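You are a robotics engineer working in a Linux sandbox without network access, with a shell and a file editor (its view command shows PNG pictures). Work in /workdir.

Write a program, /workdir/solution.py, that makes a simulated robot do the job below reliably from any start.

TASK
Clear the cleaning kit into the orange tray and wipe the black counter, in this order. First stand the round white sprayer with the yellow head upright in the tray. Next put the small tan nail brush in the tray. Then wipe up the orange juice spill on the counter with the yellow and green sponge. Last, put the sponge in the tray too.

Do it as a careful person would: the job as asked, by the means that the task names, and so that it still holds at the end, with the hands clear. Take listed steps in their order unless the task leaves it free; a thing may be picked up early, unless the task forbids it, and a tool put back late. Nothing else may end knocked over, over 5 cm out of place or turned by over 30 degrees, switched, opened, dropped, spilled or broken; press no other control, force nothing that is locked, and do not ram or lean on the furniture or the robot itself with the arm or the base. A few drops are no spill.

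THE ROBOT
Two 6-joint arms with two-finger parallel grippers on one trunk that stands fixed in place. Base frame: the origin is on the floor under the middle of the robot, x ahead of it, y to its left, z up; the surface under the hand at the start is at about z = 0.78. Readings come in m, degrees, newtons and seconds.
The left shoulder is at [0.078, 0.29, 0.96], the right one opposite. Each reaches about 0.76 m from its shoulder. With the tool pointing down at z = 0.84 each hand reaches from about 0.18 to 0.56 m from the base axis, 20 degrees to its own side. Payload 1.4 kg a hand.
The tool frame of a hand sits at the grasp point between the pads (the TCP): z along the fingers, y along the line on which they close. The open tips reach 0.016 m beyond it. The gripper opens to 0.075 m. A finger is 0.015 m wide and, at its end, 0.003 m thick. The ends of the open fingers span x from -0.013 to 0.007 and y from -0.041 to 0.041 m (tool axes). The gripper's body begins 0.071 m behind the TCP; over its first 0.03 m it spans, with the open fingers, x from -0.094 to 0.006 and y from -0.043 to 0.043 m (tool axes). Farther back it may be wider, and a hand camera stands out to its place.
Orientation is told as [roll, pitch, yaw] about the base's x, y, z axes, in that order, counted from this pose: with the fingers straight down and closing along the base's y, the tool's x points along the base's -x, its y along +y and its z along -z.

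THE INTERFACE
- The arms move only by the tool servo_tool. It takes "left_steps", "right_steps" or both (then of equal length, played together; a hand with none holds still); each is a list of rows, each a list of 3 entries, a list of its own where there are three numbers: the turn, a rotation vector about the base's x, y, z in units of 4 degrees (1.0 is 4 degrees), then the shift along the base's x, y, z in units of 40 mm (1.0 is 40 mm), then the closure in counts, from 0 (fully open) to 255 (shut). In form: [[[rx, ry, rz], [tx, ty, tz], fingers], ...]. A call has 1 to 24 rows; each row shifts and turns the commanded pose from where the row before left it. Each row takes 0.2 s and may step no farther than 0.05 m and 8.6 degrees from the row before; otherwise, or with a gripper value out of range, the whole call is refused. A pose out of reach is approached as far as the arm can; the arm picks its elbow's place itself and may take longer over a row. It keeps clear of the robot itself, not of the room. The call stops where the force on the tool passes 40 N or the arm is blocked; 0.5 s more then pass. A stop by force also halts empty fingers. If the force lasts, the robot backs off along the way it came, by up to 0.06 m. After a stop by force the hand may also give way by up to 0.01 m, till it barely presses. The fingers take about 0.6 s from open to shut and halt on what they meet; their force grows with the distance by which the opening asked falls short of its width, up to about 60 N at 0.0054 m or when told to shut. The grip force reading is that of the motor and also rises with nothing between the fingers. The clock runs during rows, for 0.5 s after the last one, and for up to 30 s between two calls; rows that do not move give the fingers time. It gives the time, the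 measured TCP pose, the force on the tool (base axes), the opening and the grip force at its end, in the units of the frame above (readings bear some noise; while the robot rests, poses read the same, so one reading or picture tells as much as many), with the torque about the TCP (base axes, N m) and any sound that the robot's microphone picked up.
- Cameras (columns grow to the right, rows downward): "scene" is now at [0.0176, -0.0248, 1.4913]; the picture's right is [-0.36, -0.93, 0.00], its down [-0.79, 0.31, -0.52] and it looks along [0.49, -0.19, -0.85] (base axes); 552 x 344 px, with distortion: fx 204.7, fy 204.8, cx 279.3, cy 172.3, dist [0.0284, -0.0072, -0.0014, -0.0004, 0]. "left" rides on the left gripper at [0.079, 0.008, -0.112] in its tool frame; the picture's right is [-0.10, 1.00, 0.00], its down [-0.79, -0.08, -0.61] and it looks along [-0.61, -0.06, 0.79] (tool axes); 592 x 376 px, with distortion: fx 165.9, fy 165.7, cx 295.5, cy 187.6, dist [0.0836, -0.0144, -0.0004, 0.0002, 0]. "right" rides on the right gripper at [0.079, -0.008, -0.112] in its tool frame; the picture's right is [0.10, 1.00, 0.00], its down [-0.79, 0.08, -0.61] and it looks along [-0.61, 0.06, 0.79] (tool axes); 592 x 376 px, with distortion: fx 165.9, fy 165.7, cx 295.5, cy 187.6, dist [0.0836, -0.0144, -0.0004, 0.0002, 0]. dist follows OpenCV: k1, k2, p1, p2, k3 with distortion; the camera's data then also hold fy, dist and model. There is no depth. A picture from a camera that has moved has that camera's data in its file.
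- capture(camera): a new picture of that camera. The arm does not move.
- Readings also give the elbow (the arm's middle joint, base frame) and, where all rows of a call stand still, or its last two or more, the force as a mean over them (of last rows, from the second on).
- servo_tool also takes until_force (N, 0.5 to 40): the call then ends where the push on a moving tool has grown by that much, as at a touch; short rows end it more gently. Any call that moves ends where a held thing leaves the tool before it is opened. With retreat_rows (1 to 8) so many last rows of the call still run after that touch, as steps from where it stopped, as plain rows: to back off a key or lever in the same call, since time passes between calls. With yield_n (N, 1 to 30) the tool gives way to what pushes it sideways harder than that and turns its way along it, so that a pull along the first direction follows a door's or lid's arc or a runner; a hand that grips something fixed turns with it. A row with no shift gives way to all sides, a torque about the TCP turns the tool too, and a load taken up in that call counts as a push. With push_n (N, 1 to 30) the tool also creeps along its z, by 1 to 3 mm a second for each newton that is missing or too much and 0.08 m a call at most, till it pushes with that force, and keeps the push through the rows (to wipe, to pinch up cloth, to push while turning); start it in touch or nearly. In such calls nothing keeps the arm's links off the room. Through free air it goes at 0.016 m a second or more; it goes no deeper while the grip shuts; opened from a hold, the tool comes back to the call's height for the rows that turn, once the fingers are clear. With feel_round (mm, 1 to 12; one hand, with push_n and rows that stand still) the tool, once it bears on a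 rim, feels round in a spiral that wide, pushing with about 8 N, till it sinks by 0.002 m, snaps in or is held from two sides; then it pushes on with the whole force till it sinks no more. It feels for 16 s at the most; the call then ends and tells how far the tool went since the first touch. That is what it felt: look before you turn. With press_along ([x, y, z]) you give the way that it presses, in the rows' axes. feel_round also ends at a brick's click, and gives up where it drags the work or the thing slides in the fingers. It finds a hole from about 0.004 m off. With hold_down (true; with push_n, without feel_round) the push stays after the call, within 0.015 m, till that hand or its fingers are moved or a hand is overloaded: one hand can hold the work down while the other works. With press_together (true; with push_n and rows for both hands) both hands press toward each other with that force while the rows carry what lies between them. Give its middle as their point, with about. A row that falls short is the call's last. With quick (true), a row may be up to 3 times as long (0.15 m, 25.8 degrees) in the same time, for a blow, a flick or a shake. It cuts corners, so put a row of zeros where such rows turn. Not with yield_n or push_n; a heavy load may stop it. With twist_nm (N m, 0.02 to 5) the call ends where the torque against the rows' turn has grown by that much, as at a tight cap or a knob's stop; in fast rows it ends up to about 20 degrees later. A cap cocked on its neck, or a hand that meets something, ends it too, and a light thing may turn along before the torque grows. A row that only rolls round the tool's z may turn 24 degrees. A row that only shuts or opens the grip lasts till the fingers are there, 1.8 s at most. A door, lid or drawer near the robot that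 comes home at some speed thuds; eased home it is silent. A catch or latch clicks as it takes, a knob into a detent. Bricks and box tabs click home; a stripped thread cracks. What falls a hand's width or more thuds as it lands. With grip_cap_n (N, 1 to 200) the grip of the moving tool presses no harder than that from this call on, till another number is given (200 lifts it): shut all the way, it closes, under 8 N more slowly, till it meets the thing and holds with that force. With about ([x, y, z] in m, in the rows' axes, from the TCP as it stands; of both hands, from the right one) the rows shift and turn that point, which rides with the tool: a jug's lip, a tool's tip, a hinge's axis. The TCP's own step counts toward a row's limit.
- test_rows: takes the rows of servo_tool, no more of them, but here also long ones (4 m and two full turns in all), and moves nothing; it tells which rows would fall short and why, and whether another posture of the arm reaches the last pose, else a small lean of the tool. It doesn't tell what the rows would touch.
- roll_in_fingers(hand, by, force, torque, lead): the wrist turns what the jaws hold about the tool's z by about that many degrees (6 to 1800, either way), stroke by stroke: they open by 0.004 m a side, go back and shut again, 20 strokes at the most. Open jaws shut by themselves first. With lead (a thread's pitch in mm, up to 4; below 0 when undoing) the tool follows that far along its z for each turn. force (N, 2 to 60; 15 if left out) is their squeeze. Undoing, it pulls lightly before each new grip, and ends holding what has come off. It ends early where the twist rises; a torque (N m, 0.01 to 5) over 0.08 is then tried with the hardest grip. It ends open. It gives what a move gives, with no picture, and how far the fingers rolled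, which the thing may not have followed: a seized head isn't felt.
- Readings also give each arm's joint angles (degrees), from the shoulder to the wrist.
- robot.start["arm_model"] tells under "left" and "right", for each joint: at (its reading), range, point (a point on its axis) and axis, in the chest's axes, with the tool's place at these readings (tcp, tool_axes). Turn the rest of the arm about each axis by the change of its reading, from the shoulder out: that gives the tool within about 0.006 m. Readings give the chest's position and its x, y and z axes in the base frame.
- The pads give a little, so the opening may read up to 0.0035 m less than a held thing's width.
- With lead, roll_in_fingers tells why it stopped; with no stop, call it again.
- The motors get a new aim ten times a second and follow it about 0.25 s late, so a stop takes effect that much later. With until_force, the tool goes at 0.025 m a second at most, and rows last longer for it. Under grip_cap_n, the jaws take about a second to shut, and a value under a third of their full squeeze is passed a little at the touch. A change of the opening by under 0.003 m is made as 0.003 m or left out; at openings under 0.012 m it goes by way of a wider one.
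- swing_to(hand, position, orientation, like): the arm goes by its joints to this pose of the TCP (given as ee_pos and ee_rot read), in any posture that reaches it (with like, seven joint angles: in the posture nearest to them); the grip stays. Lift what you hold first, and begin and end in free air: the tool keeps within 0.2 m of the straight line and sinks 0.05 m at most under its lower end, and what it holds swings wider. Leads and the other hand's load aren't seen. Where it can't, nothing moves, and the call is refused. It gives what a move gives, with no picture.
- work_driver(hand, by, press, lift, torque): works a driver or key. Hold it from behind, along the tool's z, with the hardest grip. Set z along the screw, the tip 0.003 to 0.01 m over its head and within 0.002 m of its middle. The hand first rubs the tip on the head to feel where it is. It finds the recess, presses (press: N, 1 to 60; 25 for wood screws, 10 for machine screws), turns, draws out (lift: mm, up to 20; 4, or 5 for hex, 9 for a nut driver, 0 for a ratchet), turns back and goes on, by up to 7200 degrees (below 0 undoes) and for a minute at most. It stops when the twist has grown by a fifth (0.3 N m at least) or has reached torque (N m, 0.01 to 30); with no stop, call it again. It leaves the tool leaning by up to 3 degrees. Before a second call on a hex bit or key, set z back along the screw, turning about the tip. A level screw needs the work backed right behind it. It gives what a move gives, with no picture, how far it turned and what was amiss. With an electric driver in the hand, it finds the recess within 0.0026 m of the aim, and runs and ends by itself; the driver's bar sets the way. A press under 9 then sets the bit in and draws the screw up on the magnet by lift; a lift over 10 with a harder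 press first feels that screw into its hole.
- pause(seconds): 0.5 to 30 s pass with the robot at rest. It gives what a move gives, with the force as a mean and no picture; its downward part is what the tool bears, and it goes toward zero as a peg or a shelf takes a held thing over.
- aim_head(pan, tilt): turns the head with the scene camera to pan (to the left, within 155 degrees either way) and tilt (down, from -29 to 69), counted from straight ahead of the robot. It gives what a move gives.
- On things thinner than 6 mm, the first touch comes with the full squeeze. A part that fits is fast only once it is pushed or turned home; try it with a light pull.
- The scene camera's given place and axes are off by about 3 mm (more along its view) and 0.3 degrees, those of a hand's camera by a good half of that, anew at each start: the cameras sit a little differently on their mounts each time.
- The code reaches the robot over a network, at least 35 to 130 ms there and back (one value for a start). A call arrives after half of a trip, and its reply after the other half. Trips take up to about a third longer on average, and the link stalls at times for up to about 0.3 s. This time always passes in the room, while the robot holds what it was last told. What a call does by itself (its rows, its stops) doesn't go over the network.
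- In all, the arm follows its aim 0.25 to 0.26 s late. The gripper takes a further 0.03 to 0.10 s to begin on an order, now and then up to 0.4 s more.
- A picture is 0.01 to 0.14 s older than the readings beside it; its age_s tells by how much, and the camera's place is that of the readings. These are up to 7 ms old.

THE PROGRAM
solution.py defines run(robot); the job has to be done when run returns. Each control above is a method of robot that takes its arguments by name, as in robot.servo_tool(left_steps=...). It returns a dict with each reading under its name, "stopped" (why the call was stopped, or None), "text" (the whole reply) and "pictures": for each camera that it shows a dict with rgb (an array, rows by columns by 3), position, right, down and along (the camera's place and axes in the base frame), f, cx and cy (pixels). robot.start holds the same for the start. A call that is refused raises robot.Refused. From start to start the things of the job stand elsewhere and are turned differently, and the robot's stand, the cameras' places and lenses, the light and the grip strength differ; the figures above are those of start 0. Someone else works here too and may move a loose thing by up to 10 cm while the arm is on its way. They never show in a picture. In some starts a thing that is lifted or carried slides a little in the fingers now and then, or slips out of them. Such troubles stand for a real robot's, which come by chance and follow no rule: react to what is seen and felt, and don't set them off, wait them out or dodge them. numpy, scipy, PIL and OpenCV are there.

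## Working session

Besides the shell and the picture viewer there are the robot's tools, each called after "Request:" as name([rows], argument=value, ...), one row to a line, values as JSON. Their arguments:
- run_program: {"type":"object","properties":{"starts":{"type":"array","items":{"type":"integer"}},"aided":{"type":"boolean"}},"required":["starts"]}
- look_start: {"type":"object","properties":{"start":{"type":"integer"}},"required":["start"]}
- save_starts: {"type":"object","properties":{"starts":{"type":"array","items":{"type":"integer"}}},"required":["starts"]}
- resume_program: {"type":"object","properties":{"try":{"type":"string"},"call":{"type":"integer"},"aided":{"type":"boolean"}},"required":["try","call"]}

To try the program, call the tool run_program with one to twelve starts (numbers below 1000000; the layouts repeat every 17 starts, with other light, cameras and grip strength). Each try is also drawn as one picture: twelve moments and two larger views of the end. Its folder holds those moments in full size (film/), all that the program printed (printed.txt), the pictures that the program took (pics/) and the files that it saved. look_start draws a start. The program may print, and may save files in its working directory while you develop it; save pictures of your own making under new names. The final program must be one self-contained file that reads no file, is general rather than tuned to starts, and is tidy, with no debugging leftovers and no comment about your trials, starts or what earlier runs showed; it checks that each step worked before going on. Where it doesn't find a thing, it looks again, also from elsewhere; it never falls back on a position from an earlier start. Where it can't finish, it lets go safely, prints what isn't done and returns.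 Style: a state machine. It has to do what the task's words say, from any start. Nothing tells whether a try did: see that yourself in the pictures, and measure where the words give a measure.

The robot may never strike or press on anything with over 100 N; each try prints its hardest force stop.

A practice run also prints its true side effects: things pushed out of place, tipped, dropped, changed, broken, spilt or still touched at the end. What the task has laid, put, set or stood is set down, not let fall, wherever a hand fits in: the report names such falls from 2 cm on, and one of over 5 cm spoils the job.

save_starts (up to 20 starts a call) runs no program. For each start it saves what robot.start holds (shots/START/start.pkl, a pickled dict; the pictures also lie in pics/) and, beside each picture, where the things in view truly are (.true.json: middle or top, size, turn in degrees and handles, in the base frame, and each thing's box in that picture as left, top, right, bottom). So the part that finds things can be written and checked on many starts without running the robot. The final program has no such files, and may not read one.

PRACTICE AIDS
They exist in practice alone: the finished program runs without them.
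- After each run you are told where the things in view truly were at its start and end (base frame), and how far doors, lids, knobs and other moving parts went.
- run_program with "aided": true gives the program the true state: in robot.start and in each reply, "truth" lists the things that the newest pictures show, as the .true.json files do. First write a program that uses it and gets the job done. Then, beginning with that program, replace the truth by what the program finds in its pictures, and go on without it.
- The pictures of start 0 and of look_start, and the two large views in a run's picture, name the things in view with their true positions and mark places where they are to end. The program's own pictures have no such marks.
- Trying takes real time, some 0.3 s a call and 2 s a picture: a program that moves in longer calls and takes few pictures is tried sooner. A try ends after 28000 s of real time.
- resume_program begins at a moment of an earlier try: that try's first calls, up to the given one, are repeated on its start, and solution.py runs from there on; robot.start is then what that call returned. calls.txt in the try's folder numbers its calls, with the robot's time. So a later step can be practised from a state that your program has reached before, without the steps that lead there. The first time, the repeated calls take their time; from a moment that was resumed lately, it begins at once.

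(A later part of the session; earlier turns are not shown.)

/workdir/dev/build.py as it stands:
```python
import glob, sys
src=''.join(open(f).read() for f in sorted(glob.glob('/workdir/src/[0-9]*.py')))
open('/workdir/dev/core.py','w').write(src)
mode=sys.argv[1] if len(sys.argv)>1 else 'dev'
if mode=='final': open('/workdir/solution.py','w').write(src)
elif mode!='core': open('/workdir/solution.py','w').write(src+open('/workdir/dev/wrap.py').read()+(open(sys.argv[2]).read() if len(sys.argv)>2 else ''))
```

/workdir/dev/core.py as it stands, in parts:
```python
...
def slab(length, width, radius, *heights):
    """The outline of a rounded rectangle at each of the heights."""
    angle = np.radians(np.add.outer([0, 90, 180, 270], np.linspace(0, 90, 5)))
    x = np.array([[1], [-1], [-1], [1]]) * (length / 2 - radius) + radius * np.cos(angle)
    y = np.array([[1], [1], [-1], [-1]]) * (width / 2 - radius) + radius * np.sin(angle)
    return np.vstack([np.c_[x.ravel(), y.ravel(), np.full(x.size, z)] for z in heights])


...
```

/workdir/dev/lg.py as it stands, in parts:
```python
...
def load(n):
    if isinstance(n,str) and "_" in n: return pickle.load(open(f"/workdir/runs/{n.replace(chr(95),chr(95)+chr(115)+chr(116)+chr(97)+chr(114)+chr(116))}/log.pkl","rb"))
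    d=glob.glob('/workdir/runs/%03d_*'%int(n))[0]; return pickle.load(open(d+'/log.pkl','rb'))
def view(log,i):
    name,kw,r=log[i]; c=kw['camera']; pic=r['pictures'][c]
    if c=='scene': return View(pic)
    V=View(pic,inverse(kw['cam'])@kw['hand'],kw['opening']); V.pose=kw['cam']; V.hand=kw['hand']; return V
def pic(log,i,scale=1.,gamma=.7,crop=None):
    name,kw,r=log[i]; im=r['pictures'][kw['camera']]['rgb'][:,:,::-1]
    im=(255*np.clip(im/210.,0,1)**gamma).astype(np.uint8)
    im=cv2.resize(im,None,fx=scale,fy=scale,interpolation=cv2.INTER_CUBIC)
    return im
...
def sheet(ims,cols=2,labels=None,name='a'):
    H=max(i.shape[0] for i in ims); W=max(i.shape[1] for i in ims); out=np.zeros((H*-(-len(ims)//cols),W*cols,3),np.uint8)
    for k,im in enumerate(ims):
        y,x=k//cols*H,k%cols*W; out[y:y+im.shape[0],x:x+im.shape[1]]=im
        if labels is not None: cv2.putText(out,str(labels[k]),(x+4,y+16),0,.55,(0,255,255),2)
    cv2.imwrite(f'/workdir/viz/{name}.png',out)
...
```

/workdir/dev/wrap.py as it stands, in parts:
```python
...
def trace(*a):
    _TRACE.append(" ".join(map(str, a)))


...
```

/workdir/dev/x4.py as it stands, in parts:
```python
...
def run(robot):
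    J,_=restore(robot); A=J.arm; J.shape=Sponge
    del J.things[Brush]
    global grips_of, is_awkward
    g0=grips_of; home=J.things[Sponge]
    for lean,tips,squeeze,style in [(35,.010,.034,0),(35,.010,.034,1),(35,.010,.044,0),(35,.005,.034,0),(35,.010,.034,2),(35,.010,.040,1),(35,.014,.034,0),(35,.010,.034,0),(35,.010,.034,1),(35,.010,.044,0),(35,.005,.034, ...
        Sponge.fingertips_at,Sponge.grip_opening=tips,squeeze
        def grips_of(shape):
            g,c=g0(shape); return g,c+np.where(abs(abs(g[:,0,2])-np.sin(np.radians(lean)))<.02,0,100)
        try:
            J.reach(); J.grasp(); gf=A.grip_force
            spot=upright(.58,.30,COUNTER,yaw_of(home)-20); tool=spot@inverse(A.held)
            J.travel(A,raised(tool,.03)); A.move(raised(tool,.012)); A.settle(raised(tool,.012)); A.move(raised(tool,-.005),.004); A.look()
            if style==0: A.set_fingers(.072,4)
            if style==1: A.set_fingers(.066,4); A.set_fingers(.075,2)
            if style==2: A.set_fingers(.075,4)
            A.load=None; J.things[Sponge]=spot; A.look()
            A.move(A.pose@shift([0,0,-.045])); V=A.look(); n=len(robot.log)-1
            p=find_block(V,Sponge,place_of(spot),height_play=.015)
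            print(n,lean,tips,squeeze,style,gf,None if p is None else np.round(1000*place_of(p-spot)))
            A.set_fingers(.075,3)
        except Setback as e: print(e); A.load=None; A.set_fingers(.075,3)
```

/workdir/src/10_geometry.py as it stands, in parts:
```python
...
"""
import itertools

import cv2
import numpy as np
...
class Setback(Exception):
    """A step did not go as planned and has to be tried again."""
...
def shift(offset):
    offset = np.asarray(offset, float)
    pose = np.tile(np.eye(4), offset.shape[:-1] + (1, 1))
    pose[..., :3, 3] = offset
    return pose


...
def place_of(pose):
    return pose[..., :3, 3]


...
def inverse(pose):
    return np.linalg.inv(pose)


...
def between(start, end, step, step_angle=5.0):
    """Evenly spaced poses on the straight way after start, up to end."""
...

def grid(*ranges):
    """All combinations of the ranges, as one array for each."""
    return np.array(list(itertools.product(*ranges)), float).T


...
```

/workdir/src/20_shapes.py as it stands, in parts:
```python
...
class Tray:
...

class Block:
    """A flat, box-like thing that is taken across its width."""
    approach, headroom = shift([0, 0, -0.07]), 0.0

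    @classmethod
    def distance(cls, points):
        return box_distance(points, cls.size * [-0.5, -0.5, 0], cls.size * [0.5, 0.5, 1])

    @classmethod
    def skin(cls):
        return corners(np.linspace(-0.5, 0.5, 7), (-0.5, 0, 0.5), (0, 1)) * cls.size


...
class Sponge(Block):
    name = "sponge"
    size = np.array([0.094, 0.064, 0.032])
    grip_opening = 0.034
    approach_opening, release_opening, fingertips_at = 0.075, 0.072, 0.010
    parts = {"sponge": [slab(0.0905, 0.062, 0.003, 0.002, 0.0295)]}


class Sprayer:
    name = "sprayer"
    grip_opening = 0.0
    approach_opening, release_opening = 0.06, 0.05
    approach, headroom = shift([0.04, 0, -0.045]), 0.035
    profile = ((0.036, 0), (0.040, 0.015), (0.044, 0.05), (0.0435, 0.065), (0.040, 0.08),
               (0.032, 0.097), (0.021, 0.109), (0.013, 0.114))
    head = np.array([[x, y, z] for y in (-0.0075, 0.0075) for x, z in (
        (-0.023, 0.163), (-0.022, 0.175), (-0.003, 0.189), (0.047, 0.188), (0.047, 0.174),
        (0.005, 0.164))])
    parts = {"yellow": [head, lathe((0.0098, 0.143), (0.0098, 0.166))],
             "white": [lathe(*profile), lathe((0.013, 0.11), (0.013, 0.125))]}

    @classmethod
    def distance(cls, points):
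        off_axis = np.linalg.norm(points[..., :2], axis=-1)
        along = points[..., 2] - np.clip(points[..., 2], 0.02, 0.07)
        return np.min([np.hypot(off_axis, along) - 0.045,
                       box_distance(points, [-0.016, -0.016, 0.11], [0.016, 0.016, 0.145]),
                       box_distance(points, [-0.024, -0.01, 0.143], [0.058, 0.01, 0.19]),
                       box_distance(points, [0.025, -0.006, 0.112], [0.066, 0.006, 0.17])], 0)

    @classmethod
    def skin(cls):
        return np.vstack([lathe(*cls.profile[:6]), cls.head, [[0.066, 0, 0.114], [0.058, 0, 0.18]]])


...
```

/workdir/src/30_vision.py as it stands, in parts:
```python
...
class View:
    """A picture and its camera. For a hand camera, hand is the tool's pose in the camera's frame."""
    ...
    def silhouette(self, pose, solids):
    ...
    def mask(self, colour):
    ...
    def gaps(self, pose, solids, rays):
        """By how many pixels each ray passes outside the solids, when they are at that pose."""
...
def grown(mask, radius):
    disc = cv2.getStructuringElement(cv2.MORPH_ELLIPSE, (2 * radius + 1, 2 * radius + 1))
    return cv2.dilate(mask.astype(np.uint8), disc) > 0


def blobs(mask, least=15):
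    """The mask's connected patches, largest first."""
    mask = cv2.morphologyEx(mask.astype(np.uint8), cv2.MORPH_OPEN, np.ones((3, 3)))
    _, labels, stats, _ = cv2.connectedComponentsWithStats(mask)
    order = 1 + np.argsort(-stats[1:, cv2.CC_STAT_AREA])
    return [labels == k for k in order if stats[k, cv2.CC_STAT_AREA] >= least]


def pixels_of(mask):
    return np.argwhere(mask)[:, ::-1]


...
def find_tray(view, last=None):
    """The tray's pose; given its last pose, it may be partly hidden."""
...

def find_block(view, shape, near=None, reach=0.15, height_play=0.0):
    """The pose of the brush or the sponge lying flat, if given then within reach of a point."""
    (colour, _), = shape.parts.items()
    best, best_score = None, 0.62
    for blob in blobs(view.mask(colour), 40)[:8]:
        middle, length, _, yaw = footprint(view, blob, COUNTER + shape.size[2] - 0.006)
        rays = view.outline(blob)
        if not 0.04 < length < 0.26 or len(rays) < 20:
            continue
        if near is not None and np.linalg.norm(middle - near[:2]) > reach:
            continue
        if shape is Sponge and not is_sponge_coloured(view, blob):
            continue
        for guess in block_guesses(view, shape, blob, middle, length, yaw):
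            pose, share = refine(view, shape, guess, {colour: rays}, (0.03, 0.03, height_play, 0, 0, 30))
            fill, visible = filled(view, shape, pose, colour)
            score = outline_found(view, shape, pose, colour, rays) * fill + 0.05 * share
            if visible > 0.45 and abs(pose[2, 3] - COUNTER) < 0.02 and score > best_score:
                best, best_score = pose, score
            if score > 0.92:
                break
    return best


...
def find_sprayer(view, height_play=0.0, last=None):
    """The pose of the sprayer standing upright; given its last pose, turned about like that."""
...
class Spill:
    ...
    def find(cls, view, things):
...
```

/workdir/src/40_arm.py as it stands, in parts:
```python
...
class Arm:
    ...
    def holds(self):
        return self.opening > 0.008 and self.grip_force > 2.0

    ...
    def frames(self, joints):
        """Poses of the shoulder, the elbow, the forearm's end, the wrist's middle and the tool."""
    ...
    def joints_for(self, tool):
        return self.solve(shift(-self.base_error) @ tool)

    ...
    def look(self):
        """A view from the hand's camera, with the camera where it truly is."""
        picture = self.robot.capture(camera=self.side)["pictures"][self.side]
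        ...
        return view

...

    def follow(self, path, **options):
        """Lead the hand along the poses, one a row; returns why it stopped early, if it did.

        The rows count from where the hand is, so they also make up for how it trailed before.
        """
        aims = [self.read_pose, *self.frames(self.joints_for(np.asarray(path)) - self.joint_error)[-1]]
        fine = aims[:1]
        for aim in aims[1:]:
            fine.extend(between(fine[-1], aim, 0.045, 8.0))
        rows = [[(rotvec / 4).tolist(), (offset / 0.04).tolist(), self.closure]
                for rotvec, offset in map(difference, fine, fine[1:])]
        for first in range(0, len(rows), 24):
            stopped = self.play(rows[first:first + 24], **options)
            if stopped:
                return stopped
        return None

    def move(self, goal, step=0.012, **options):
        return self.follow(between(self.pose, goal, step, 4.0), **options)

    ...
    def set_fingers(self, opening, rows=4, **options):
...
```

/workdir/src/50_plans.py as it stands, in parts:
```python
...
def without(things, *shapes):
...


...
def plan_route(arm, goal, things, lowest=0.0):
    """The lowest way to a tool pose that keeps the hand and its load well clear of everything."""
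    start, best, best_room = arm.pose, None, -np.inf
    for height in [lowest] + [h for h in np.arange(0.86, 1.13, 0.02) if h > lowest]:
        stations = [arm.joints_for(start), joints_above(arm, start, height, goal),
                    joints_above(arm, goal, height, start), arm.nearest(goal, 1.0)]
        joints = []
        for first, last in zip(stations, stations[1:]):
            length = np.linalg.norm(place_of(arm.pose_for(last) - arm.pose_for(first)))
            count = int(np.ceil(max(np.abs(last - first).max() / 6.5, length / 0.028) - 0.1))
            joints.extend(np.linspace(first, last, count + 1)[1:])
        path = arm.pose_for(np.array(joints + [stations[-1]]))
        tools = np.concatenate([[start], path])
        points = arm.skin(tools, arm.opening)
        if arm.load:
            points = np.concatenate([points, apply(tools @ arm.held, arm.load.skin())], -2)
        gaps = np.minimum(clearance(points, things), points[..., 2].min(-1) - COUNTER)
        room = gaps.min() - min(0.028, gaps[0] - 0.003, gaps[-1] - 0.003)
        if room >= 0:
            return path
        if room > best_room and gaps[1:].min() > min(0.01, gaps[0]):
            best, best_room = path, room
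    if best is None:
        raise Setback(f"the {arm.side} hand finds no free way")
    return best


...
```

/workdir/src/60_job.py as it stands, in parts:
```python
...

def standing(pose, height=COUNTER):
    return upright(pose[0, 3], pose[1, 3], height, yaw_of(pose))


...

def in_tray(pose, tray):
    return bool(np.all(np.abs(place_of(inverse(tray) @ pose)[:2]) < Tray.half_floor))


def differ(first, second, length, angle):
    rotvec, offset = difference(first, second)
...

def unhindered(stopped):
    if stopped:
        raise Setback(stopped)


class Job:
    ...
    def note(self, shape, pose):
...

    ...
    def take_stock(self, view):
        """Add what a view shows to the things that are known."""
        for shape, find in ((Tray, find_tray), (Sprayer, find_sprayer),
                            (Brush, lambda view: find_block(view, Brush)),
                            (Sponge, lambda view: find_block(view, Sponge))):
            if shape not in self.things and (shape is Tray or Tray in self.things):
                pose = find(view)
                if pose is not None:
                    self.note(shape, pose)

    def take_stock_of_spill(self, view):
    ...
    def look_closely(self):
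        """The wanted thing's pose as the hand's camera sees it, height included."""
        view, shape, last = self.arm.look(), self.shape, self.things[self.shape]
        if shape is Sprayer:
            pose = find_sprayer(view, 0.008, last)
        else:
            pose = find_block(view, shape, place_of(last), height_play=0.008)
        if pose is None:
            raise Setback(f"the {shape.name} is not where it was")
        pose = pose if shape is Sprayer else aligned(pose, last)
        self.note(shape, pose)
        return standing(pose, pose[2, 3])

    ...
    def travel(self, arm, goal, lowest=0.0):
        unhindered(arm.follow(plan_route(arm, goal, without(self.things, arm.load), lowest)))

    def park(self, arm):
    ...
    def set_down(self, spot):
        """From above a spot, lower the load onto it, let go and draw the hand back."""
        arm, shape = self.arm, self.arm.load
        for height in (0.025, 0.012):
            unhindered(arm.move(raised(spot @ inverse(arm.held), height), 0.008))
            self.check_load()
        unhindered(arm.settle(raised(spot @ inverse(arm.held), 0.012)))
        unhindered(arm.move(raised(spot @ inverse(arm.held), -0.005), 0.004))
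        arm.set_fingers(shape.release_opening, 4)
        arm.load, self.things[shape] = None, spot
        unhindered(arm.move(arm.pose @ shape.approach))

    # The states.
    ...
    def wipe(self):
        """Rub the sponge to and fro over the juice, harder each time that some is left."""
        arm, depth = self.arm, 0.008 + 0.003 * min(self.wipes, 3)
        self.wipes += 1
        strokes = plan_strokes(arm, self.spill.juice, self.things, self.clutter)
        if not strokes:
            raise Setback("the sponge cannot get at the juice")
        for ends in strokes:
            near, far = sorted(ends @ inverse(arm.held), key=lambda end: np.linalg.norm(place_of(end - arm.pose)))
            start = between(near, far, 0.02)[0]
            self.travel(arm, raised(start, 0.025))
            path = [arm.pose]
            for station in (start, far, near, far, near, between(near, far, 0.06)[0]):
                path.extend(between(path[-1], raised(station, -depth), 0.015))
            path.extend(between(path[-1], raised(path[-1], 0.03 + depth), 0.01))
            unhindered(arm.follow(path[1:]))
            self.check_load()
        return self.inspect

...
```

```bash
cd /workdir; python3 - <<'E'
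def sub(f,a,b,n=1):
    s=open(f).read(); assert s.count(a)>=1,(f,a); open(f,'w').write(s.replace(a,b,n))
sub('src/20_shapes.py','''class Sprayer:
''','''class BrushTop(Brush):
    """In the tray the sides take on its orange, and only the top keeps its own colour."""
    parts = {"tan": [np.vstack([slab(0.0946, 0.0356, 0.012, 0.027), slab(0.0866, 0.0276, 0.008, 0.034)])]}


class SpongeTop(Sponge):
    parts = {"green": [slab(0.0905, 0.062, 0.003, 0.026, 0.031)]}


class Sprayer:
''')
E
python3 dev/build.py core; python3 dev/t24.py BrushTop 009_0 009_1 009_7 | awk 'NR%3==0'; python3 dev/t24.py SpongeTop 009_7;python3 - <<'E'
import sys; sys.path.insert(0,'/workdir/dev')
from lg import *
ims=[]
for s in(24,25,29,31):
    d=pickle.load(open(f'shots/{s}/start.pkl','rb')); V=View(d['pictures']['scene']); im=np.ascontiguousarray(np.clip(V.image*1.5,0,255).astype(np.uint8)[:,:,::-1]); m=V.mask('orange'); c=pixels_of(blobs(m)[0]).mean(0).astype(int)
    im=cv2.resize(im,None,fx=3,fy=3); m=cv2.resize(m.astype(np.uint8),None,fx=3,fy=3,interpolation=0)>0; im[m&grown(~m,1)]=(255,0,255); ims.append(im[3*c[1]-160:3*c[1]+160,3*c[0]-200:3*c[0]+200])
sheet(ims,4)
E
```

```text
009_0 30 [0.61 of0.59 f0.99 sh0.46 a0.59 (0.50 0.22) s0.60 v66] [1.05 of1.00 f1.00 sh1.00 a0.81 (0.45 0.14) s0.50 v86] [0.53 of0.75 f0.67 sh0.57 a0.82 (0.64 0.34) s0.43 v67]
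009_0 94 [0.63 of0.62 f0.98 sh0.46 a0.60 (0.50 0.22) s0.60 v67] [0.93 of1.00 f0.88 sh1.00 a0.96 (0.41 -0.02) s0.52 v120] [0.55 of0.77 f0.68 sh0.60 a0.85 (0.64 0.34) s0.43 v67]
009_1 30 [0.57 of0.55 f1.00 sh0.41 a0.58 (0.49 0.27) s0.61 v75] [1.05 of1.00 f1.00 sh1.00 a0.78 (0.36 0.32) s0.48 v114] [0.48 of0.69 f0.65 sh0.51 a0.80 (0.64 0.40) s0.43 v74]
009_1 80 [0.73 of0.75 f0.95 sh0.44 a0.55 (0.48 0.26) s0.60 v75] [0.98 of1.00 f0.93 sh1.00 a1.00 (0.50 0.06) s0.51 v115]
009_7 29 [0.64 of0.67 f0.92 sh0.41 a0.54 (0.39 0.21) s0.62 v72] [1.05 of1.00 f1.00 sh1.00 a0.80 (0.28 0.25) s0.48 v109]
009_7 101 [0.77 of0.77 f0.96 sh0.61 a0.76 (0.34 0.00) s0.52 v105]
009_7 4 [0.87 of0.93 f0.89 sh0.81 a0.96 (0.55 0.26) s0.38 v45] [0.69 of0.81 f0.81 sh0.82 a0.85 (0.93 -0.08) s0.34 v55]
009_7 12 [0.86 of0.96 f0.85 sh0.86 a0.99 (0.55 0.26) s0.45 v26]
009_7 29 [0.88 of0.95 f0.89 sh0.84 a0.97 (0.55 0.26) s0.39 v43] [0.70 of0.81 f0.82 sh0.73 a0.90 (0.93 -0.07) s0.33 v55]
009_7 38 [0.88 of0.93 f0.90 sh0.85 a0.98 (0.55 0.26) s0.38 v45] [0.69 of0.81 f0.81 sh0.72 a0.88 (0.93 -0.07) s0.32 v55]
009_7 66 [0.87 of0.93 f0.89 sh0.83 a0.97 (0.55 0.26) s0.39 v45] [0.70 of0.80 f0.83 sh0.77 a0.89 (0.93 -0.07) s0.33 v55]
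009_7 101 [0.82 of1.00 f0.77 sh1.00 a1.00 (0.41 0.02) s0.42 v38] [0.67 of0.77 f0.82 sh0.74 a0.90 (0.93 -0.07) s0.31 v55]
```

View /workdir/viz/a.png

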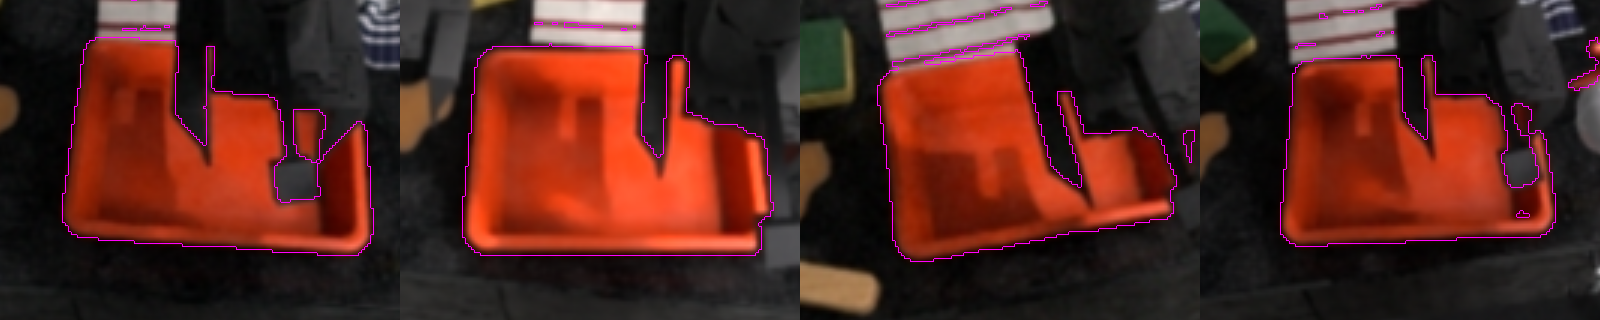

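```bash
cd /workdir; python3 - <<'E'
def sub(f,a,b,n=1):
    s=open(f).read(); assert s.count(a)>=1,(f,a); open(f,'w').write(s.replace(a,b,n))
sub('src/30_vision.py','''def find_block(view, shape, near=None, reach=0.15, height_play=0.0):
    """The pose of the brush or the sponge lying flat, if given then within reach of a point."""
''','''def find_thing(view, shape, tray, last=None):
    """The pose of a thing of the kit. Given its last pose, it is sought near that, height included."""
    play = 0.0 if last is None else 0.008
    if shape is Sprayer:
        return find_sprayer(view, play, last)
    if last is None or in_tray(last, tray):
        pose = find_block(view, BrushTop if shape is Brush else SpongeTop, tray, 0.15, play)
        if pose is not None and in_tray(pose, tray):
            return pose
    return find_block(view, shape, *((np.eye(4), 0.88) if last is None else (last, 0.15)), play)


def find_block(view, shape, near, reach, height_play):
    """The pose of the brush or the sponge lying flat within reach of another pose."""
''')
sub('src/30_vision.py','''        if near is not None and np.linalg.norm(middle - near[:2]) > reach:''','''        if np.linalg.norm(middle - near[:2, 3]) > reach:''')
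s=open('src/60_job.py').read()
a=s.index('def standing'); b=s.index('def unhindered')
helpers=s[a:b]; s=s[:a]+s[b:]
open('src/60_job.py','w').write(s)
it='''def in_tray(pose, tray):
    return bool(np.all(np.abs(place_of(inverse(tray) @ pose)[:2]) < Tray.half_floor))


'''
assert it in helpers
sub('src/10_geometry.py','def grid(',helpers.replace(it,'')+'def grid(')
sub('src/20_shapes.py','class Block:',it+'class Block:')
sub('src/60_job.py','''        for shape, find in ((Tray, find_tray), (Sprayer, find_sprayer),
                            (Brush, lambda view: find_block(view, Brush)),
                            (Sponge, lambda view: find_block(view, Sponge))):
            if shape not in self.things and (shape is Tray or Tray in self.things):
                pose = find(view)
                if pose is not None:
                    self.note(shape, pose)
''','''        for shape in (Tray, Sprayer, Brush, Sponge):
            if shape not in self.things and (shape is Tray or Tray in self.things):
                pose = find_tray(view) if shape is Tray else find_thing(view, shape, self.things[Tray])
                if pose is not None:
                    self.note(shape, pose)
''')
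sub('src/60_job.py','''        if shape is Sprayer:
            pose = find_sprayer(view, 0.008, last)
        else:
            pose = find_block(view, shape, place_of(last), height_play=0.008)
''','''        pose = find_thing(view, shape, self.things[Tray], last)
''')
sub('dev/x4.py','find_block(V,Sponge,place_of(spot),height_play=.015)','find_block(V,Sponge,spot,.15,.015)')
E
python3 dev/mk.py 009_0 72 dev/x4.py >/dev/null
```

```text
(no output)
```

Request:
resume_program(try="runs/009_start0", call=72)

```text
start 0: the program ran to its end; ended at 350 s after 280 calls; force stops 0; side effects: none; picture: runs/012_start0/film.png
truly, at the start (base frame, m): water sprayer middle [0.46, -0.27, 0.851], turned -90.0 degrees; tray top [0.443, -0.057, 0.784], turned 4.0 degrees; nail brush middle [0.44, 0.14, 0.797], turned -15.0 degrees; sponge middle [0.664, 0.201, 0.796]; red trigger middle [0.46, -0.231, 0.924], turned to -0.0 degrees (shut 0.0, open 20.0); yellow spray head middle [0.46, -0.254, 0.88], turned -90.0 degrees; orange tray middle [0.443, -0.057, 0.809], turned 4.0 degrees; checked cloth middle [0.678, -0.184, 0.792], its own corners [[0.725, -0.123, 0.781], [0.601, -0.095, 0.781], [0.606, -0.281, 0.781], [0.718, -0.243, 0.781]], 52% lying open
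truly, at the end (base frame, m): water sprayer middle [0.501, -0.084, 0.855], turned -144.0 degrees; tray top [0.443, -0.057, 0.784], turned 4.0 degrees; nail brush middle [0.396, -0.021, 0.801], turned 3.0 degrees; sponge middle [0.572, 0.294, 0.796]; empty soap carton middle [0.656, 0.384, 0.797], turned -104.0 degrees; top counter drawer middle [0.554, 0.365, 0.63], slid to 0.0 (shut 0.0, open 0.42); laundry capsule middle [0.641, 0.533, 0.794], turned 4.0 degrees; capsule box middle [0.67, 0.555, 0.8], turned -90.0 degrees; toothbrush middle [0.86, 0.29, 0.788], turned -8.0 degrees; laundry capsule middle [0.639, 0.576, 0.794], turned -2.0 degrees; toothbrush middle [0.865, 0.335, 0.788], turned 5.0 degrees; blue bath jug middle [0.83, 0.468, 0.84], turned -150.0 degrees; bathroom cleaner middle [0.855, 0.17, 0.915], turned -70.0 degrees; red-striped cloth middle [0.715, 0.015, 0.781], its own corners [[0.604, 0.104, 0.782], [0.615, -0.089, 0.782], [0.825, -0.07, 0.781], [0.812, 0.12, 0.782]], 97% lying open; bathroom cleaner trigger middle [0.843, 0.204, 1.005], turned to -0.0 degrees (shut 0.0, open 20.0); orange tray middle [0.443, -0.057, 0.809], turned 4.0 degrees
truly, parts that move: red trigger turns from 0 (shut) to 20 (open) degrees: -0 at the start, -0 to -0 on the way, -0 at the end; bathroom cleaner trigger turns from 0 (shut) to 20 (open) degrees: -0 at the start, -0 to -0 on the way, -0 at the end; top counter drawer slides from 0 (shut) to 420 (open) mm: 0 at the start, 0 to 0 on the way, 0 at the end
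25 35 0.01 0.034 0 5.7 [ 4. -2. -2.]
51 35 0.01 0.034 1 6.7 [ 5. -1. -1.]
76 35 0.01 0.044 0 5.3 [ 3. -1. -2.]
100 35 0.005 0.034 0 8.5 [ 4. -0. -2.]
120 35 0.01 0.034 2 6.5 [ 4.  0. -1.]
146 35 0.01 0.04 1 5.3 [ 3. -0. -1.]
172 35 0.014 0.034 0 4.6 [ 2.  1. -1.]
197 35 0.01 0.034 0 6.5 [ 2.  0. -2.]
221 35 0.01 0.034 1 7.6 [ 4. -1. -2.]
246 35 0.01 0.044 0 5.2 [ 2.  1. -2.]
267 35 0.005 0.034 0 8.6 [-2. -0. -2.]
stopped in row 4 (left hand): the held thing left the tool; the commanded pose is now the measured one
```

```bash
cd /workdir; tail -14 runs/012_start0/trace.txt | cut -c1-220; python3 - <<'E'
import sys; sys.path.insert(0,'/workdir/dev')
from lg import *
log=load(12)
ids=[i for i,(n,k,r) in enumerate(log) if n=='capture' and 'cam' in k]
pick=[ids[ids.index(j)-2] for j in (25,76,100,146,172,267)]+[25,76]
sheet([pic(log,i,2.,.55)[130:450,400:800] for i in pick],4,pick)
E
```

```text
    look_closely (0.578 0.302 0.780 y132 t0)
STATE grasp Sponge {'Tray': '(0.450 -0.056 0.780 y3 t0)', 'Sprayer': '(0.517 -0.085 0.784 y31 t0)', 'Sponge': '(0.578 0.302 0.780 y132 t0)'} juice 318 cpu 4.1
  #272 t340.0 servo l x3  [0.5563, 0.3237, 0.851] [2.9, -35.9, -50.0] [2.2, 0.9, 1.0] 0.075 0.1  
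  #273 t340.8 servo l x1  [0.5551, 0.3206, 0.8464] [3.0, -35.3, -49.7] [-3.2, 0.7, 0.9] 0.075 0.2  
  #274 t341.6 servo l x1  [0.5546, 0.3199, 0.8457] [2.8, -35.1, -49.6] [-5.6, -0.7, 0.6] 0.075 0.1  
  #275 capture left
    look_closely (0.577 0.298 0.778 y132 t0)
  #276 t343.6 servo l x7  [0.5629, 0.2997, 0.8082] [1.4, -34.6, -48.5] [-5.4, -0.1, 0.9] 0.075 0.0  
  #277 t344.4 servo l x1  [0.5708, 0.3004, 0.8109] [2.7, -35.2, -49.3] [-5.7, -0.6, 0.5] 0.075 0.1  
  #278 t346.6 servo l x6  [0.5731, 0.3002, 0.8129] [3.2, -35.6, -49.7] [-3.7, -0.4, 1.1] 0.0342 7.6  
  #279 t348.4 servo l x4  [0.5676, 0.3003, 0.8211] [1.3, -34.5, -48.6] [-0.6, 1.0, 0.8] 0.0342 6.9 stopped in row 4 (left hand): the held thing left the tool; the commanded pose is now the measured one ['stopped in row 4
SETBACK stopped in row 4 (left hand): the held thing left the tool; the commanded pose is now the measured one
  #280 t349.7 servo l x3  [0.5676, 0.3004, 0.8212] [1.3, -34.5, -48.5] [-0.6, 0.7, -1.1] 0.075 0.2  
cpu 4.233949884
```

View /workdir/viz/a.png

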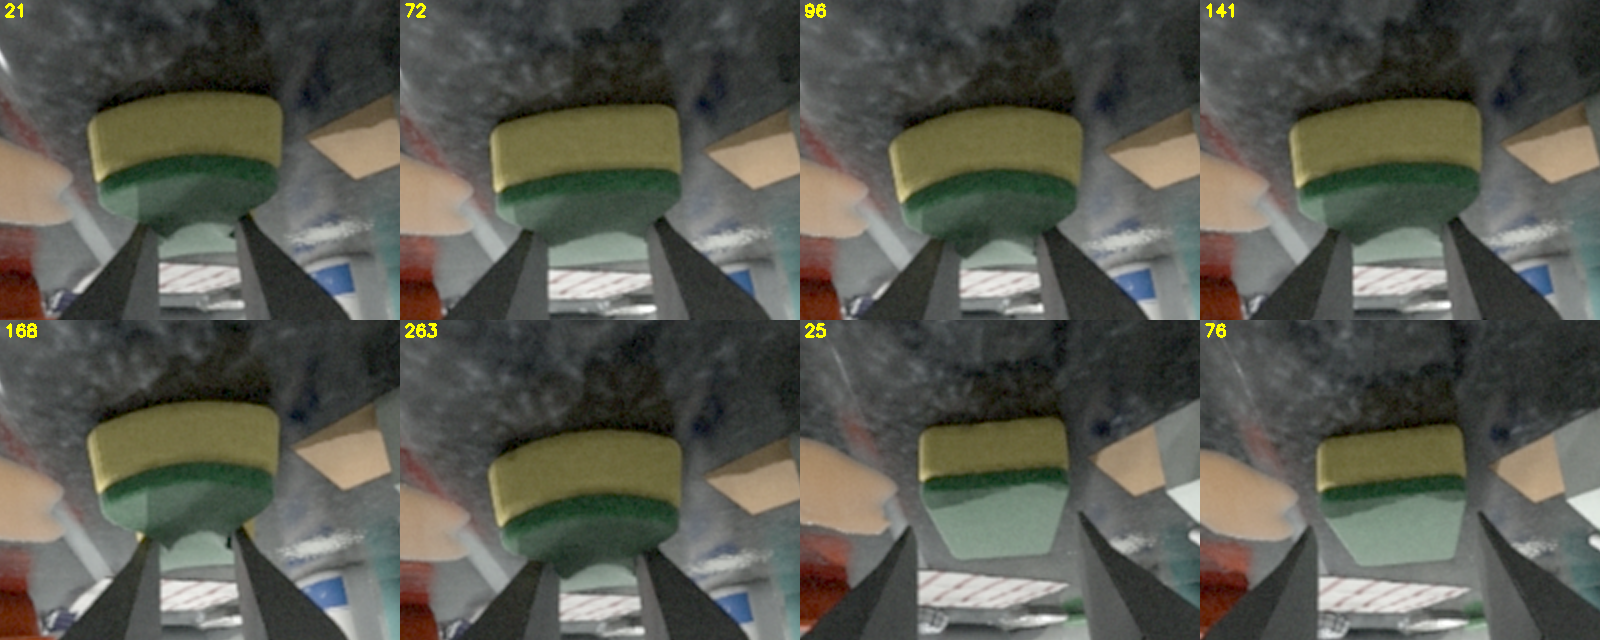

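```bash
cd /workdir; python3 - <<'E'
import sys; sys.path.insert(0,'/workdir/dev')
from lg import *
def m(log,i,j):
    A,B=view(log,i),view(log,j); a,b=[max(blobs(V.mask('sponge')&~V.hidden,100)[:3],key=lambda q:q[90:200,250:350].sum()) for V in(A,B)]
    d=place_of(inverse(A.hand)@B.hand)
    ga,gb=[max(blobs(V.mask('green')&~V.hidden,100)[:3],key=lambda q:q[90:200,250:350].sum()) for V in(A,B)]
    p=find_block(A,Sponge,A.hand,.1,.01); q=find_block(B,Sponge,B.hand,.15,.02)
    print(i,j,d*1000,'iou %.2f kept %.2f area %.2f'%((a&b).sum()/(a|b).sum(),(a&b).sum()/a.sum(),b.sum()/a.sum()),pixels_of(gb).mean(0)-pixels_of(ga).mean(0),None if p is None or q is None else 1000*place_of(q-p))
np.set_printoptions(precision=1)
log=load(10)
for j in(7,9,11,14): m(log,5,j)
log=load(12)
for j in(25,51,76,100,172): m(log,j-2,j)
E
```

```text
5 7 [  4.7  -4.7 -14.1] iou 0.88 kept 0.95 area 1.03 [ 1.2 -3.2] [-5.8  6.7  1.9]
5 9 [  7.4  -6.4 -33.4] iou 0.75 kept 0.85 area 0.99 [ 1.3 -9.2] None
5 11 [  8.4  -5.9 -54.7] iou 0.71 kept 0.83 area 0.99 [  1.7 -11.6] None
5 14 [  7.2  -4.5 -57.9] iou 0.34 kept 0.50 area 0.98 [ 11.  -37.1] [ 1.5 30.9  2. ]
23 25 [ 11.   -0.2 -33. ] iou 0.69 kept 0.69 area 0.69 [ 2.3 -4.4] [-1.4  2.1  1.7]
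49 51 [  7.5  -1.1 -33.4] iou 0.71 kept 0.71 area 0.72 [ 2.6 -7.8] [-1.5  2.   2.1]
74 76 [  7.8  -0.7 -36.5] iou 0.69 kept 0.74 area 0.82 [ 0.7 -8.9] [-3.1  2.2  2.8]
98 100 [  6.9   0.2 -36.1] iou 0.69 kept 0.73 area 0.79 [ 0.  -9.1] [-2.1  2.4  2.5]
170 172 [  8.4  -2.3 -33.7] iou 0.72 kept 0.73 area 0.75 [ 0.8 -7.5] [-5.3  4.2  2.7]
```

```bash
cd /workdir; python3 - <<'E'
def sub(f,a,b,n=1):
    s=open(f).read(); assert s.count(a)>=1,(f,a); open(f,'w').write(s.replace(a,b,n))
sub('src/10_geometry.py','import itertools\n','import itertools\nimport re\n')
s=open('src/40_arm.py').read()
a=s.index('    def follow('); b=s.index('    def move(')
s=s[:a]+'''    def play_through(self, aims, **options):
        """Go through poses as they are read; returns why it stopped, if so, and the poses left.

        The rows count from where the hand is, so they also make up for how it trailed before.
        """
        fine = [self.read_pose]
        for aim in aims:
            fine.extend(between(fine[-1], aim, 0.045, 8.0))
        rows = [[(rotvec / 4).tolist(), (offset / 0.04).tolist(), self.closure]
                for rotvec, offset in map(difference, fine, fine[1:])]
        for first in range(0, len(rows), 24):
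            stopped = self.play(rows[first:first + 24], **options)
            if stopped:
                row = re.search(r"row (\\d+)", stopped)
                return stopped, fine[first + (int(row[1]) if row else 1):]
        return None, []

    def follow(self, path, **options):
        """Lead the hand along the poses, one a row; returns why it stopped early, if it did.

        A soft thing that gives in the fingers can be reported as lost; then the hand goes on.
        """
        aims = self.frames(self.joints_for(np.asarray(path)) - self.joint_error)[-1]
        for _ in range(6):
            stopped, aims = self.play_through(aims, **options)
            if not (stopped and "left the tool" in stopped and self.holds()):
                break
        return stopped

'''+s[b:]
open('src/40_arm.py','w').write(s)
sub('src/20_shapes.py','''    grip_opening = 0.034
    approach_opening, release_opening, fingertips_at = 0.075, 0.072, 0.010''','''    grip_opening = 0.041
    approach_opening, release_opening, fingertips_at = 0.075, 0.075, 0.009''')
sub('src/50_plans.py','''        room = gaps.min() - min(0.028, gaps[0] - 0.003, gaps[-1] - 0.003)
''','''        from_ends = [np.linalg.norm(points[..., :2] - points[k, :, :2], axis=-1).max(-1) for k in (0, -1)]
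        wanted = np.minimum(gaps[0] + 0.25 * from_ends[0], gaps[-1] + 0.25 * from_ends[1]) - 0.004
        room = (gaps - np.minimum(wanted, 0.028)).min()
''')
sub('src/60_job.py','''        unhindered(arm.follow(plan_route(arm, goal, without(self.things, arm.load), lowest)))
''','''        obstacles = without(self.things, arm.load)
        if self.clutter is not None:
            obstacles[self.clutter] = np.eye(4)
        unhindered(arm.follow(plan_route(arm, goal, obstacles, lowest)))
''')
sub('src/60_job.py','''        arm.set_fingers(shape.release_opening, 4)
        arm.load, self.things[shape] = None, spot
        unhindered(arm.move(arm.pose @ shape.approach))
''','''        rest, arm.load, self.things[shape] = arm.pose, None, spot
        if shape is Sponge:
            self.shed_sponge(rest)
        else:
            arm.set_fingers(shape.release_opening)
        unhindered(arm.move(rest @ shape.approach))

    def shed_sponge(self, rest):
        """Open the fingers and see that the sponge stays behind, as it may cling to one of them."""
        arm = self.arm
        for _ in range(3):
            arm.set_fingers(Sponge.size[1])
            arm.set_fingers(Sponge.release_opening, 2)
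            before = arm.look()
            region = grown(before.silhouette(arm.pose @ arm.held, Sponge.parts["sponge"]), 8)
            unhindered(arm.move(rest @ shift(0.8 * place_of(Sponge.approach))))
            areas = [(view.mask("sponge") & region).sum() for view in (before, arm.look())]
            if areas[1] <= 0.85 * areas[0]:
                return
            unhindered(arm.move(rest))
            arm.set_fingers(0.8 * Sponge.size[1])
        raise Setback("the sponge clings to the fingers")
''')
sub('src/60_job.py','(start, far, near, far, near, between(near, far, 0.06)[0])','(start, far, near, between(near, far, 0.06)[0])')
E
python3 dev/build.py dev; cat > dev/tr.sh <<'E'
#!/bin/bash
# brief trace of a run
sed -E 's/^(STATE [a-z_]+ [A-Za-z]+) .*(juice [A-Za-z0-9]+).*/\1 \2/' /workdir/runs/$1/trace.txt | grep -v -E "^  #[0-9]+ (capture|t[0-9.]+ [a-z_]+ . x[0-9]+ .*[0-9] +$)" | grep -v -E "find_tray|plan_grips" | cut -c1-${2:-170}
E
chmod +x dev/tr.sh
```

```text
(no output)
```

Request:
run_program(starts=[0,1,2,3,4,5])

```text
start 0: the program ran to its end; ended at 202 s after 144 calls; force stops 0; side effects: none; picture: runs/013_start0/film.png
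truly, at the start (base frame, m): water sprayer middle [0.46, -0.27, 0.851], turned -90.0 degrees; tray top [0.443, -0.057, 0.784], turned 4.0 degrees; nail brush middle [0.44, 0.14, 0.797], turned -15.0 degrees; sponge middle [0.664, 0.201, 0.796]; red trigger middle [0.46, -0.231, 0.924], turned to -0.0 degrees (shut 0.0, open 20.0); yellow spray head middle [0.46, -0.254, 0.88], turned -90.0 degrees; orange tray middle [0.443, -0.057, 0.809], turned 4.0 degrees; checked cloth middle [0.678, -0.184, 0.792], its own corners [[0.725, -0.123, 0.781], [0.601, -0.095, 0.781], [0.606, -0.281, 0.781], [0.718, -0.243, 0.781]], 52% lying open
truly, at the end (base frame, m): water sprayer middle [0.502, -0.084, 0.855], turned -144.0 degrees; tray top [0.443, -0.057, 0.784], turned 4.0 degrees; nail brush middle [0.399, -0.1, 0.801], turned 3.0 degrees; sponge middle [0.41, -0.029, 0.8]
truly, parts that move: red trigger turns from 0 (shut) to 20 (open) degrees: -0 at the start, -0 to -0 on the way, -0 at the end; bathroom cleaner trigger turns from 0 (shut) to 20 (open) degrees: -0 at the start, -0 to -0 on the way, -0 at the end; top counter drawer slides from 0 (shut) to 420 (open) mm: 0 at the start, 0 to 0 on the way, 0 at the end; left cupboard door turns from 0 (shut) to 100 (open) degrees: 0 at the start, 0 to 0 on the way, 0 at the end
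Done: the counter is wiped and the kit is in the tray.

start 1: the program ran to its end; ended at 174 s after 117 calls; force stops 0; side effects: none; picture: runs/013_start1/film.png
truly, at the start (base frame, m): water sprayer middle [0.46, -0.22, 0.851], turned -90.0 degrees; tray top [0.439, 0.004, 0.784], turned 80.0 degrees; nail brush middle [0.355, 0.317, 0.797], turned 108.0 degrees; sponge middle [0.619, 0.256, 0.796]; yellow spray head middle [0.46, -0.204, 0.88], turned -90.0 degrees; red trigger middle [0.46, -0.181, 0.924], turned to -0.0 degrees (shut 0.0, open 20.0); orange tray middle [0.439, 0.004, 0.809], turned 80.0 degrees
truly, at the end (base frame, m): water sprayer middle [0.457, -0.06, 0.855], turned -141.0 degrees; tray top [0.439, 0.004, 0.784], turned 80.0 degrees; nail brush middle [0.493, 0.053, 0.801], turned 82.0 degrees; sponge middle [0.424, 0.037, 0.8]
truly, parts that move: red trigger turns from 0 (shut) to 20 (open) degrees: -0 at the start, -0 to -0 on the way, -0 at the end; bathroom cleaner trigger turns from 0 (shut) to 20 (open) degrees: -0 at the start, -0 to -0 on the way, -0 at the end; top counter drawer slides from 0 (shut) to 420 (open) mm: 0 at the start, 0 to 0 on the way, 0 at the end; middle counter drawer slides from 0 (shut) to 420 (open) mm: 0 at the start, 0 to 0 on the way, 0 at the end; left cupboard door turns from 0 (shut) to 100 (open) degrees: 0 at the start, 0 to 0 on the way, 0 at the end
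Done: the counter is wiped and the kit is in the tray.

start 2: the program ran to its end; ended at 440 s after 343 calls; force stops 0; side effects: none; picture: runs/013_start2/film.png
truly, at the start (base frame, m): water sprayer middle [0.46, -0.27, 0.851], turned -90.0 degrees; tray top [0.47, -0.03, 0.784], turned -90.0 degrees; nail brush middle [0.385, 0.258, 0.797], turned 98.0 degrees; sponge middle [0.623, 0.195, 0.796]; yellow spray head middle [0.46, -0.254, 0.88], turned -90.0 degrees; red trigger middle [0.46, -0.231, 0.924], turned to -0.0 degrees (shut 0.0, open 20.0); orange tray middle [0.47, -0.03, 0.809], turned -90.0 degrees
truly, at the end (base frame, m): water sprayer middle [0.497, -0.091, 0.855], turned -146.0 degrees; tray top [0.47, -0.03, 0.784], turned -90.0 degrees; nail brush middle [0.444, -0.009, 0.801], turned 120.0 degrees; sponge middle [0.602, 0.258, 0.796]
truly, parts that move: red trigger turns from 0 (shut) to 20 (open) degrees: -0 at the start, -0 to -0 on the way, -0 at the end; bathroom cleaner trigger turns from 0 (shut) to 20 (open) degrees: -0 at the start, -0 to -0 on the way, -0 at the end; top counter drawer slides from 0 (shut) to 420 (open) mm: 0 at the start, 0 to 0 on the way, 0 at the end; left cupboard door turns from 0 (shut) to 100 (open) degrees: 0 at the start, 0 to 0 on the way, 0 at the end
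Setback in grasp: the nail brush has been moved
Setback in stow: held like this, the sponge finds no room in the tray
Setback in stow: held like this, the sponge finds no room in the tray
Setback in stow: held like this, the sponge finds no room in the tray
Setback in stow: held like this, the sponge finds no room in the tray
Setback in stow: held like this, the sponge finds no room in the tray
Setback in stow: held like this, the sponge finds no room in the tray
Setback in stow: held like this, the sponge finds no room in the tray
Setback in stow: held like this, the sponge finds no room in the tray
Not done: put the sponge in the tray

start 3: the program ran to its end; ended at 407 s after 313 calls; force stops 0; side effects: none; picture: runs/013_start3/film.png
truly, at the start (base frame, m): water sprayer middle [0.36, -0.22, 0.851], turned -90.0 degrees; tray top [0.33, 0.014, 0.784], turned 90.0 degrees; nail brush middle [0.297, 0.327, 0.797], turned -120.0 degrees; sponge middle [0.564, 0.228, 0.796]; red trigger middle [0.36, -0.181, 0.924], turned to -0.0 degrees (shut 0.0, open 20.0); yellow spray head middle [0.36, -0.204, 0.88], turned -90.0 degrees; orange tray middle [0.33, 0.014, 0.809], turned 90.0 degrees; checked cloth middle [0.578, -0.134, 0.792], its own corners [[0.625, -0.073, 0.781], [0.501, -0.045, 0.781], [0.506, -0.231, 0.781], [0.618, -0.193, 0.781]], 52% lying open; red-striped cloth middle [0.615, 0.065, 0.781], its own corners [[0.504, 0.154, 0.782], [0.515, -0.039, 0.782], [0.725, -0.02, 0.781], [0.712, 0.17, 0.782]], 97% lying open; empty soap carton middle [0.556, 0.434, 0.797], turned -104.0 degrees
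truly, at the end (base frame, m): water sprayer middle [0.36, -0.054, 0.855], turned -130.0 degrees; tray top [0.33, 0.013, 0.784], turned 90.0 degrees; nail brush middle [0.309, 0.057, 0.801], turned 59.0 degrees; sponge middle [0.559, 0.239, 0.796]; empty soap carton middle [0.556, 0.434, 0.797], turned -104.0 degrees; laundry capsule middle [0.541, 0.583, 0.794], turned 4.0 degrees; laundry capsule middle [0.539, 0.626, 0.794], turned -2.0 degrees; capsule box middle [0.57, 0.605, 0.8], turned -90.0 degrees; yellow spray head middle [0.37, -0.042, 0.884], turned -130.0 degrees; laundry capsule middle [0.601, 0.584, 0.794], turned -4.0 degrees
truly, parts that move: red trigger turns from 0 (shut) to 20 (open) degrees: -0 at the start, -0 to -0 on the way, -0 at the end; top counter drawer slides from 0 (shut) to 420 (open) mm: 0 at the start, 0 to 0 on the way, 0 at the end; bathroom cleaner trigger turns from 0 (shut) to 20 (open) degrees: -0 at the start, -0 to -0 on the way, -0 at the end; middle counter drawer slides from 0 (shut) to 420 (open) mm: 0 at the start, 0 to 0 on the way, 0 at the end; left cupboard door turns from 0 (shut) to 100 (open) degrees: 0 at the start, 0 to 0 on the way, 0 at the end
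Setback in stow: held like this, the sponge finds no room in the tray
Setback in stow: held like this, the sponge finds no room in the tray
Setback in stow: held like this, the sponge finds no room in the tray
Setback in stow: held like this, the sponge finds no room in the tray
Setback in stow: held like this, the sponge finds no room in the tray
Setback in stow: held like this, the sponge finds no room in the tray
Setback in stow: held like this, the sponge finds no room in the tray
Setback in stow: held like this, the sponge finds no room in the tray
Not done: put the sponge in the tray

start 4: the program ran to its end; ended at 243 s after 166 calls; force stops 0; side effects: none; picture: runs/013_start4/film.png
truly, at the start (base frame, m): water sprayer middle [0.46, -0.22, 0.851], turned -90.0 degrees; tray top [0.449, 0.029, 0.784], turned 89.0 degrees; nail brush middle [0.366, 0.311, 0.797], turned 7.0 degrees; sponge middle [0.678, 0.272, 0.796]; yellow spray head middle [0.46, -0.204, 0.88], turned -90.0 degrees; red trigger middle [0.46, -0.181, 0.924], turned to -0.0 degrees (shut 0.0, open 20.0); orange tray middle [0.449, 0.029, 0.809], turned 89.0 degrees
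truly, at the end (base frame, m): water sprayer middle [0.477, -0.032, 0.855], turned -148.0 degrees; tray top [0.449, 0.029, 0.784], turned 89.0 degrees; nail brush middle [0.492, 0.076, 0.801], turned -75.0 degrees; sponge middle [0.427, 0.062, 0.8]
truly, parts that move: red trigger turns from 0 (shut) to 20 (open) degrees: -0 at the start, -0 to -0 on the way, -0 at the end; bathroom cleaner trigger turns from 0 (shut) to 20 (open) degrees: -0 at the start, -0 to -0 on the way, -0 at the end; top counter drawer slides from 0 (shut) to 420 (open) mm: 0 at the start, 0 to 0 on the way, 0 at the end; middle counter drawer slides from 0 (shut) to 420 (open) mm: 0 at the start, 0 to 0 on the way, 0 at the end; left cupboard door turns from 0 (shut) to 100 (open) degrees: 0 at the start, 0 to 0 on the way, 0 at the end
Setback in stow: the sponge clings to the fingers
Done: the counter is wiped and the kit is in the tray.

start 5: the program ran to its end; ended at 308 s after 207 calls; force stops 0; side effects: none; picture: runs/013_start5/film.png
truly, at the start (base frame, m): water sprayer middle [0.41, -0.32, 0.851], turned -90.0 degrees; tray top [0.414, -0.068, 0.784], turned -98.0 degrees; nail brush middle [0.328, 0.16, 0.797], turned -142.0 degrees; sponge middle [0.618, 0.197, 0.796]; yellow spray head middle [0.41, -0.304, 0.88], turned -90.0 degrees; red trigger middle [0.41, -0.281, 0.924], turned to -0.0 degrees (shut 0.0, open 20.0); orange tray middle [0.414, -0.068, 0.809], turned -98.0 degrees; empty soap carton middle [0.606, 0.334, 0.797], turned -104.0 degrees; red-striped cloth middle [0.665, -0.035, 0.781], its own corners [[0.554, 0.054, 0.782], [0.566, -0.139, 0.782], [0.775, -0.12, 0.781], [0.762, 0.07, 0.782]], 97% lying open
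truly, at the end (base frame, m): water sprayer middle [0.433, -0.139, 0.855], turned -155.0 degrees; tray top [0.417, -0.067, 0.784], turned -99.0 degrees; nail brush middle [0.383, -0.022, 0.801], turned -113.0 degrees; sponge middle [0.448, -0.051, 0.8]; yellow spray head middle [0.447, -0.133, 0.884], turned -155.0 degrees; laundry capsule middle [0.591, 0.483, 0.794], turned 4.0 degrees; laundry capsule middle [0.589, 0.526, 0.794], turned -2.0 degrees; red trigger middle [0.468, -0.123, 0.928], turned to -0.0 degrees (shut 0.0, open 20.0); capsule box middle [0.62, 0.505, 0.8], turned -90.0 degrees; empty soap carton middle [0.606, 0.334, 0.797], turned -104.0 degrees
truly, parts that move: red trigger turns from 0 (shut) to 20 (open) degrees: -0 at the start, -0 to -0 on the way, -0 at the end; bathroom cleaner trigger turns from 0 (shut) to 20 (open) degrees: -0 at the start, -0 to -0 on the way, -0 at the end; top counter drawer slides from 0 (shut) to 420 (open) mm: 0 at the start, 0 to 0 on the way, 0 at the end; middle counter drawer slides from 0 (shut) to 420 (open) mm: 0 at the start, 0 to 0 on the way, 0 at the end; left cupboard door turns from 0 (shut) to 100 (open) degrees: 0 at the start, 0 to 0 on the way, 0 at the end
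Setback in reach: the nail brush is not where it was
Setback in reach: the nail brush is not where it was
Setback in reach: the nail brush is not where it was
Setback in reach: the nail brush is not where it was
Setback in reach: the nail brush is not where it was
Setback in reach: the nail brush is not where it was
Setback in survey: cannot see what it takes to stand the sprayer in the tray
Setback in survey: cannot see what it takes to stand the sprayer in the tray
Setback in survey: cannot see what it takes to stand the sprayer in the tray
Done: the counter is wiped and the kit is in the tray.
```

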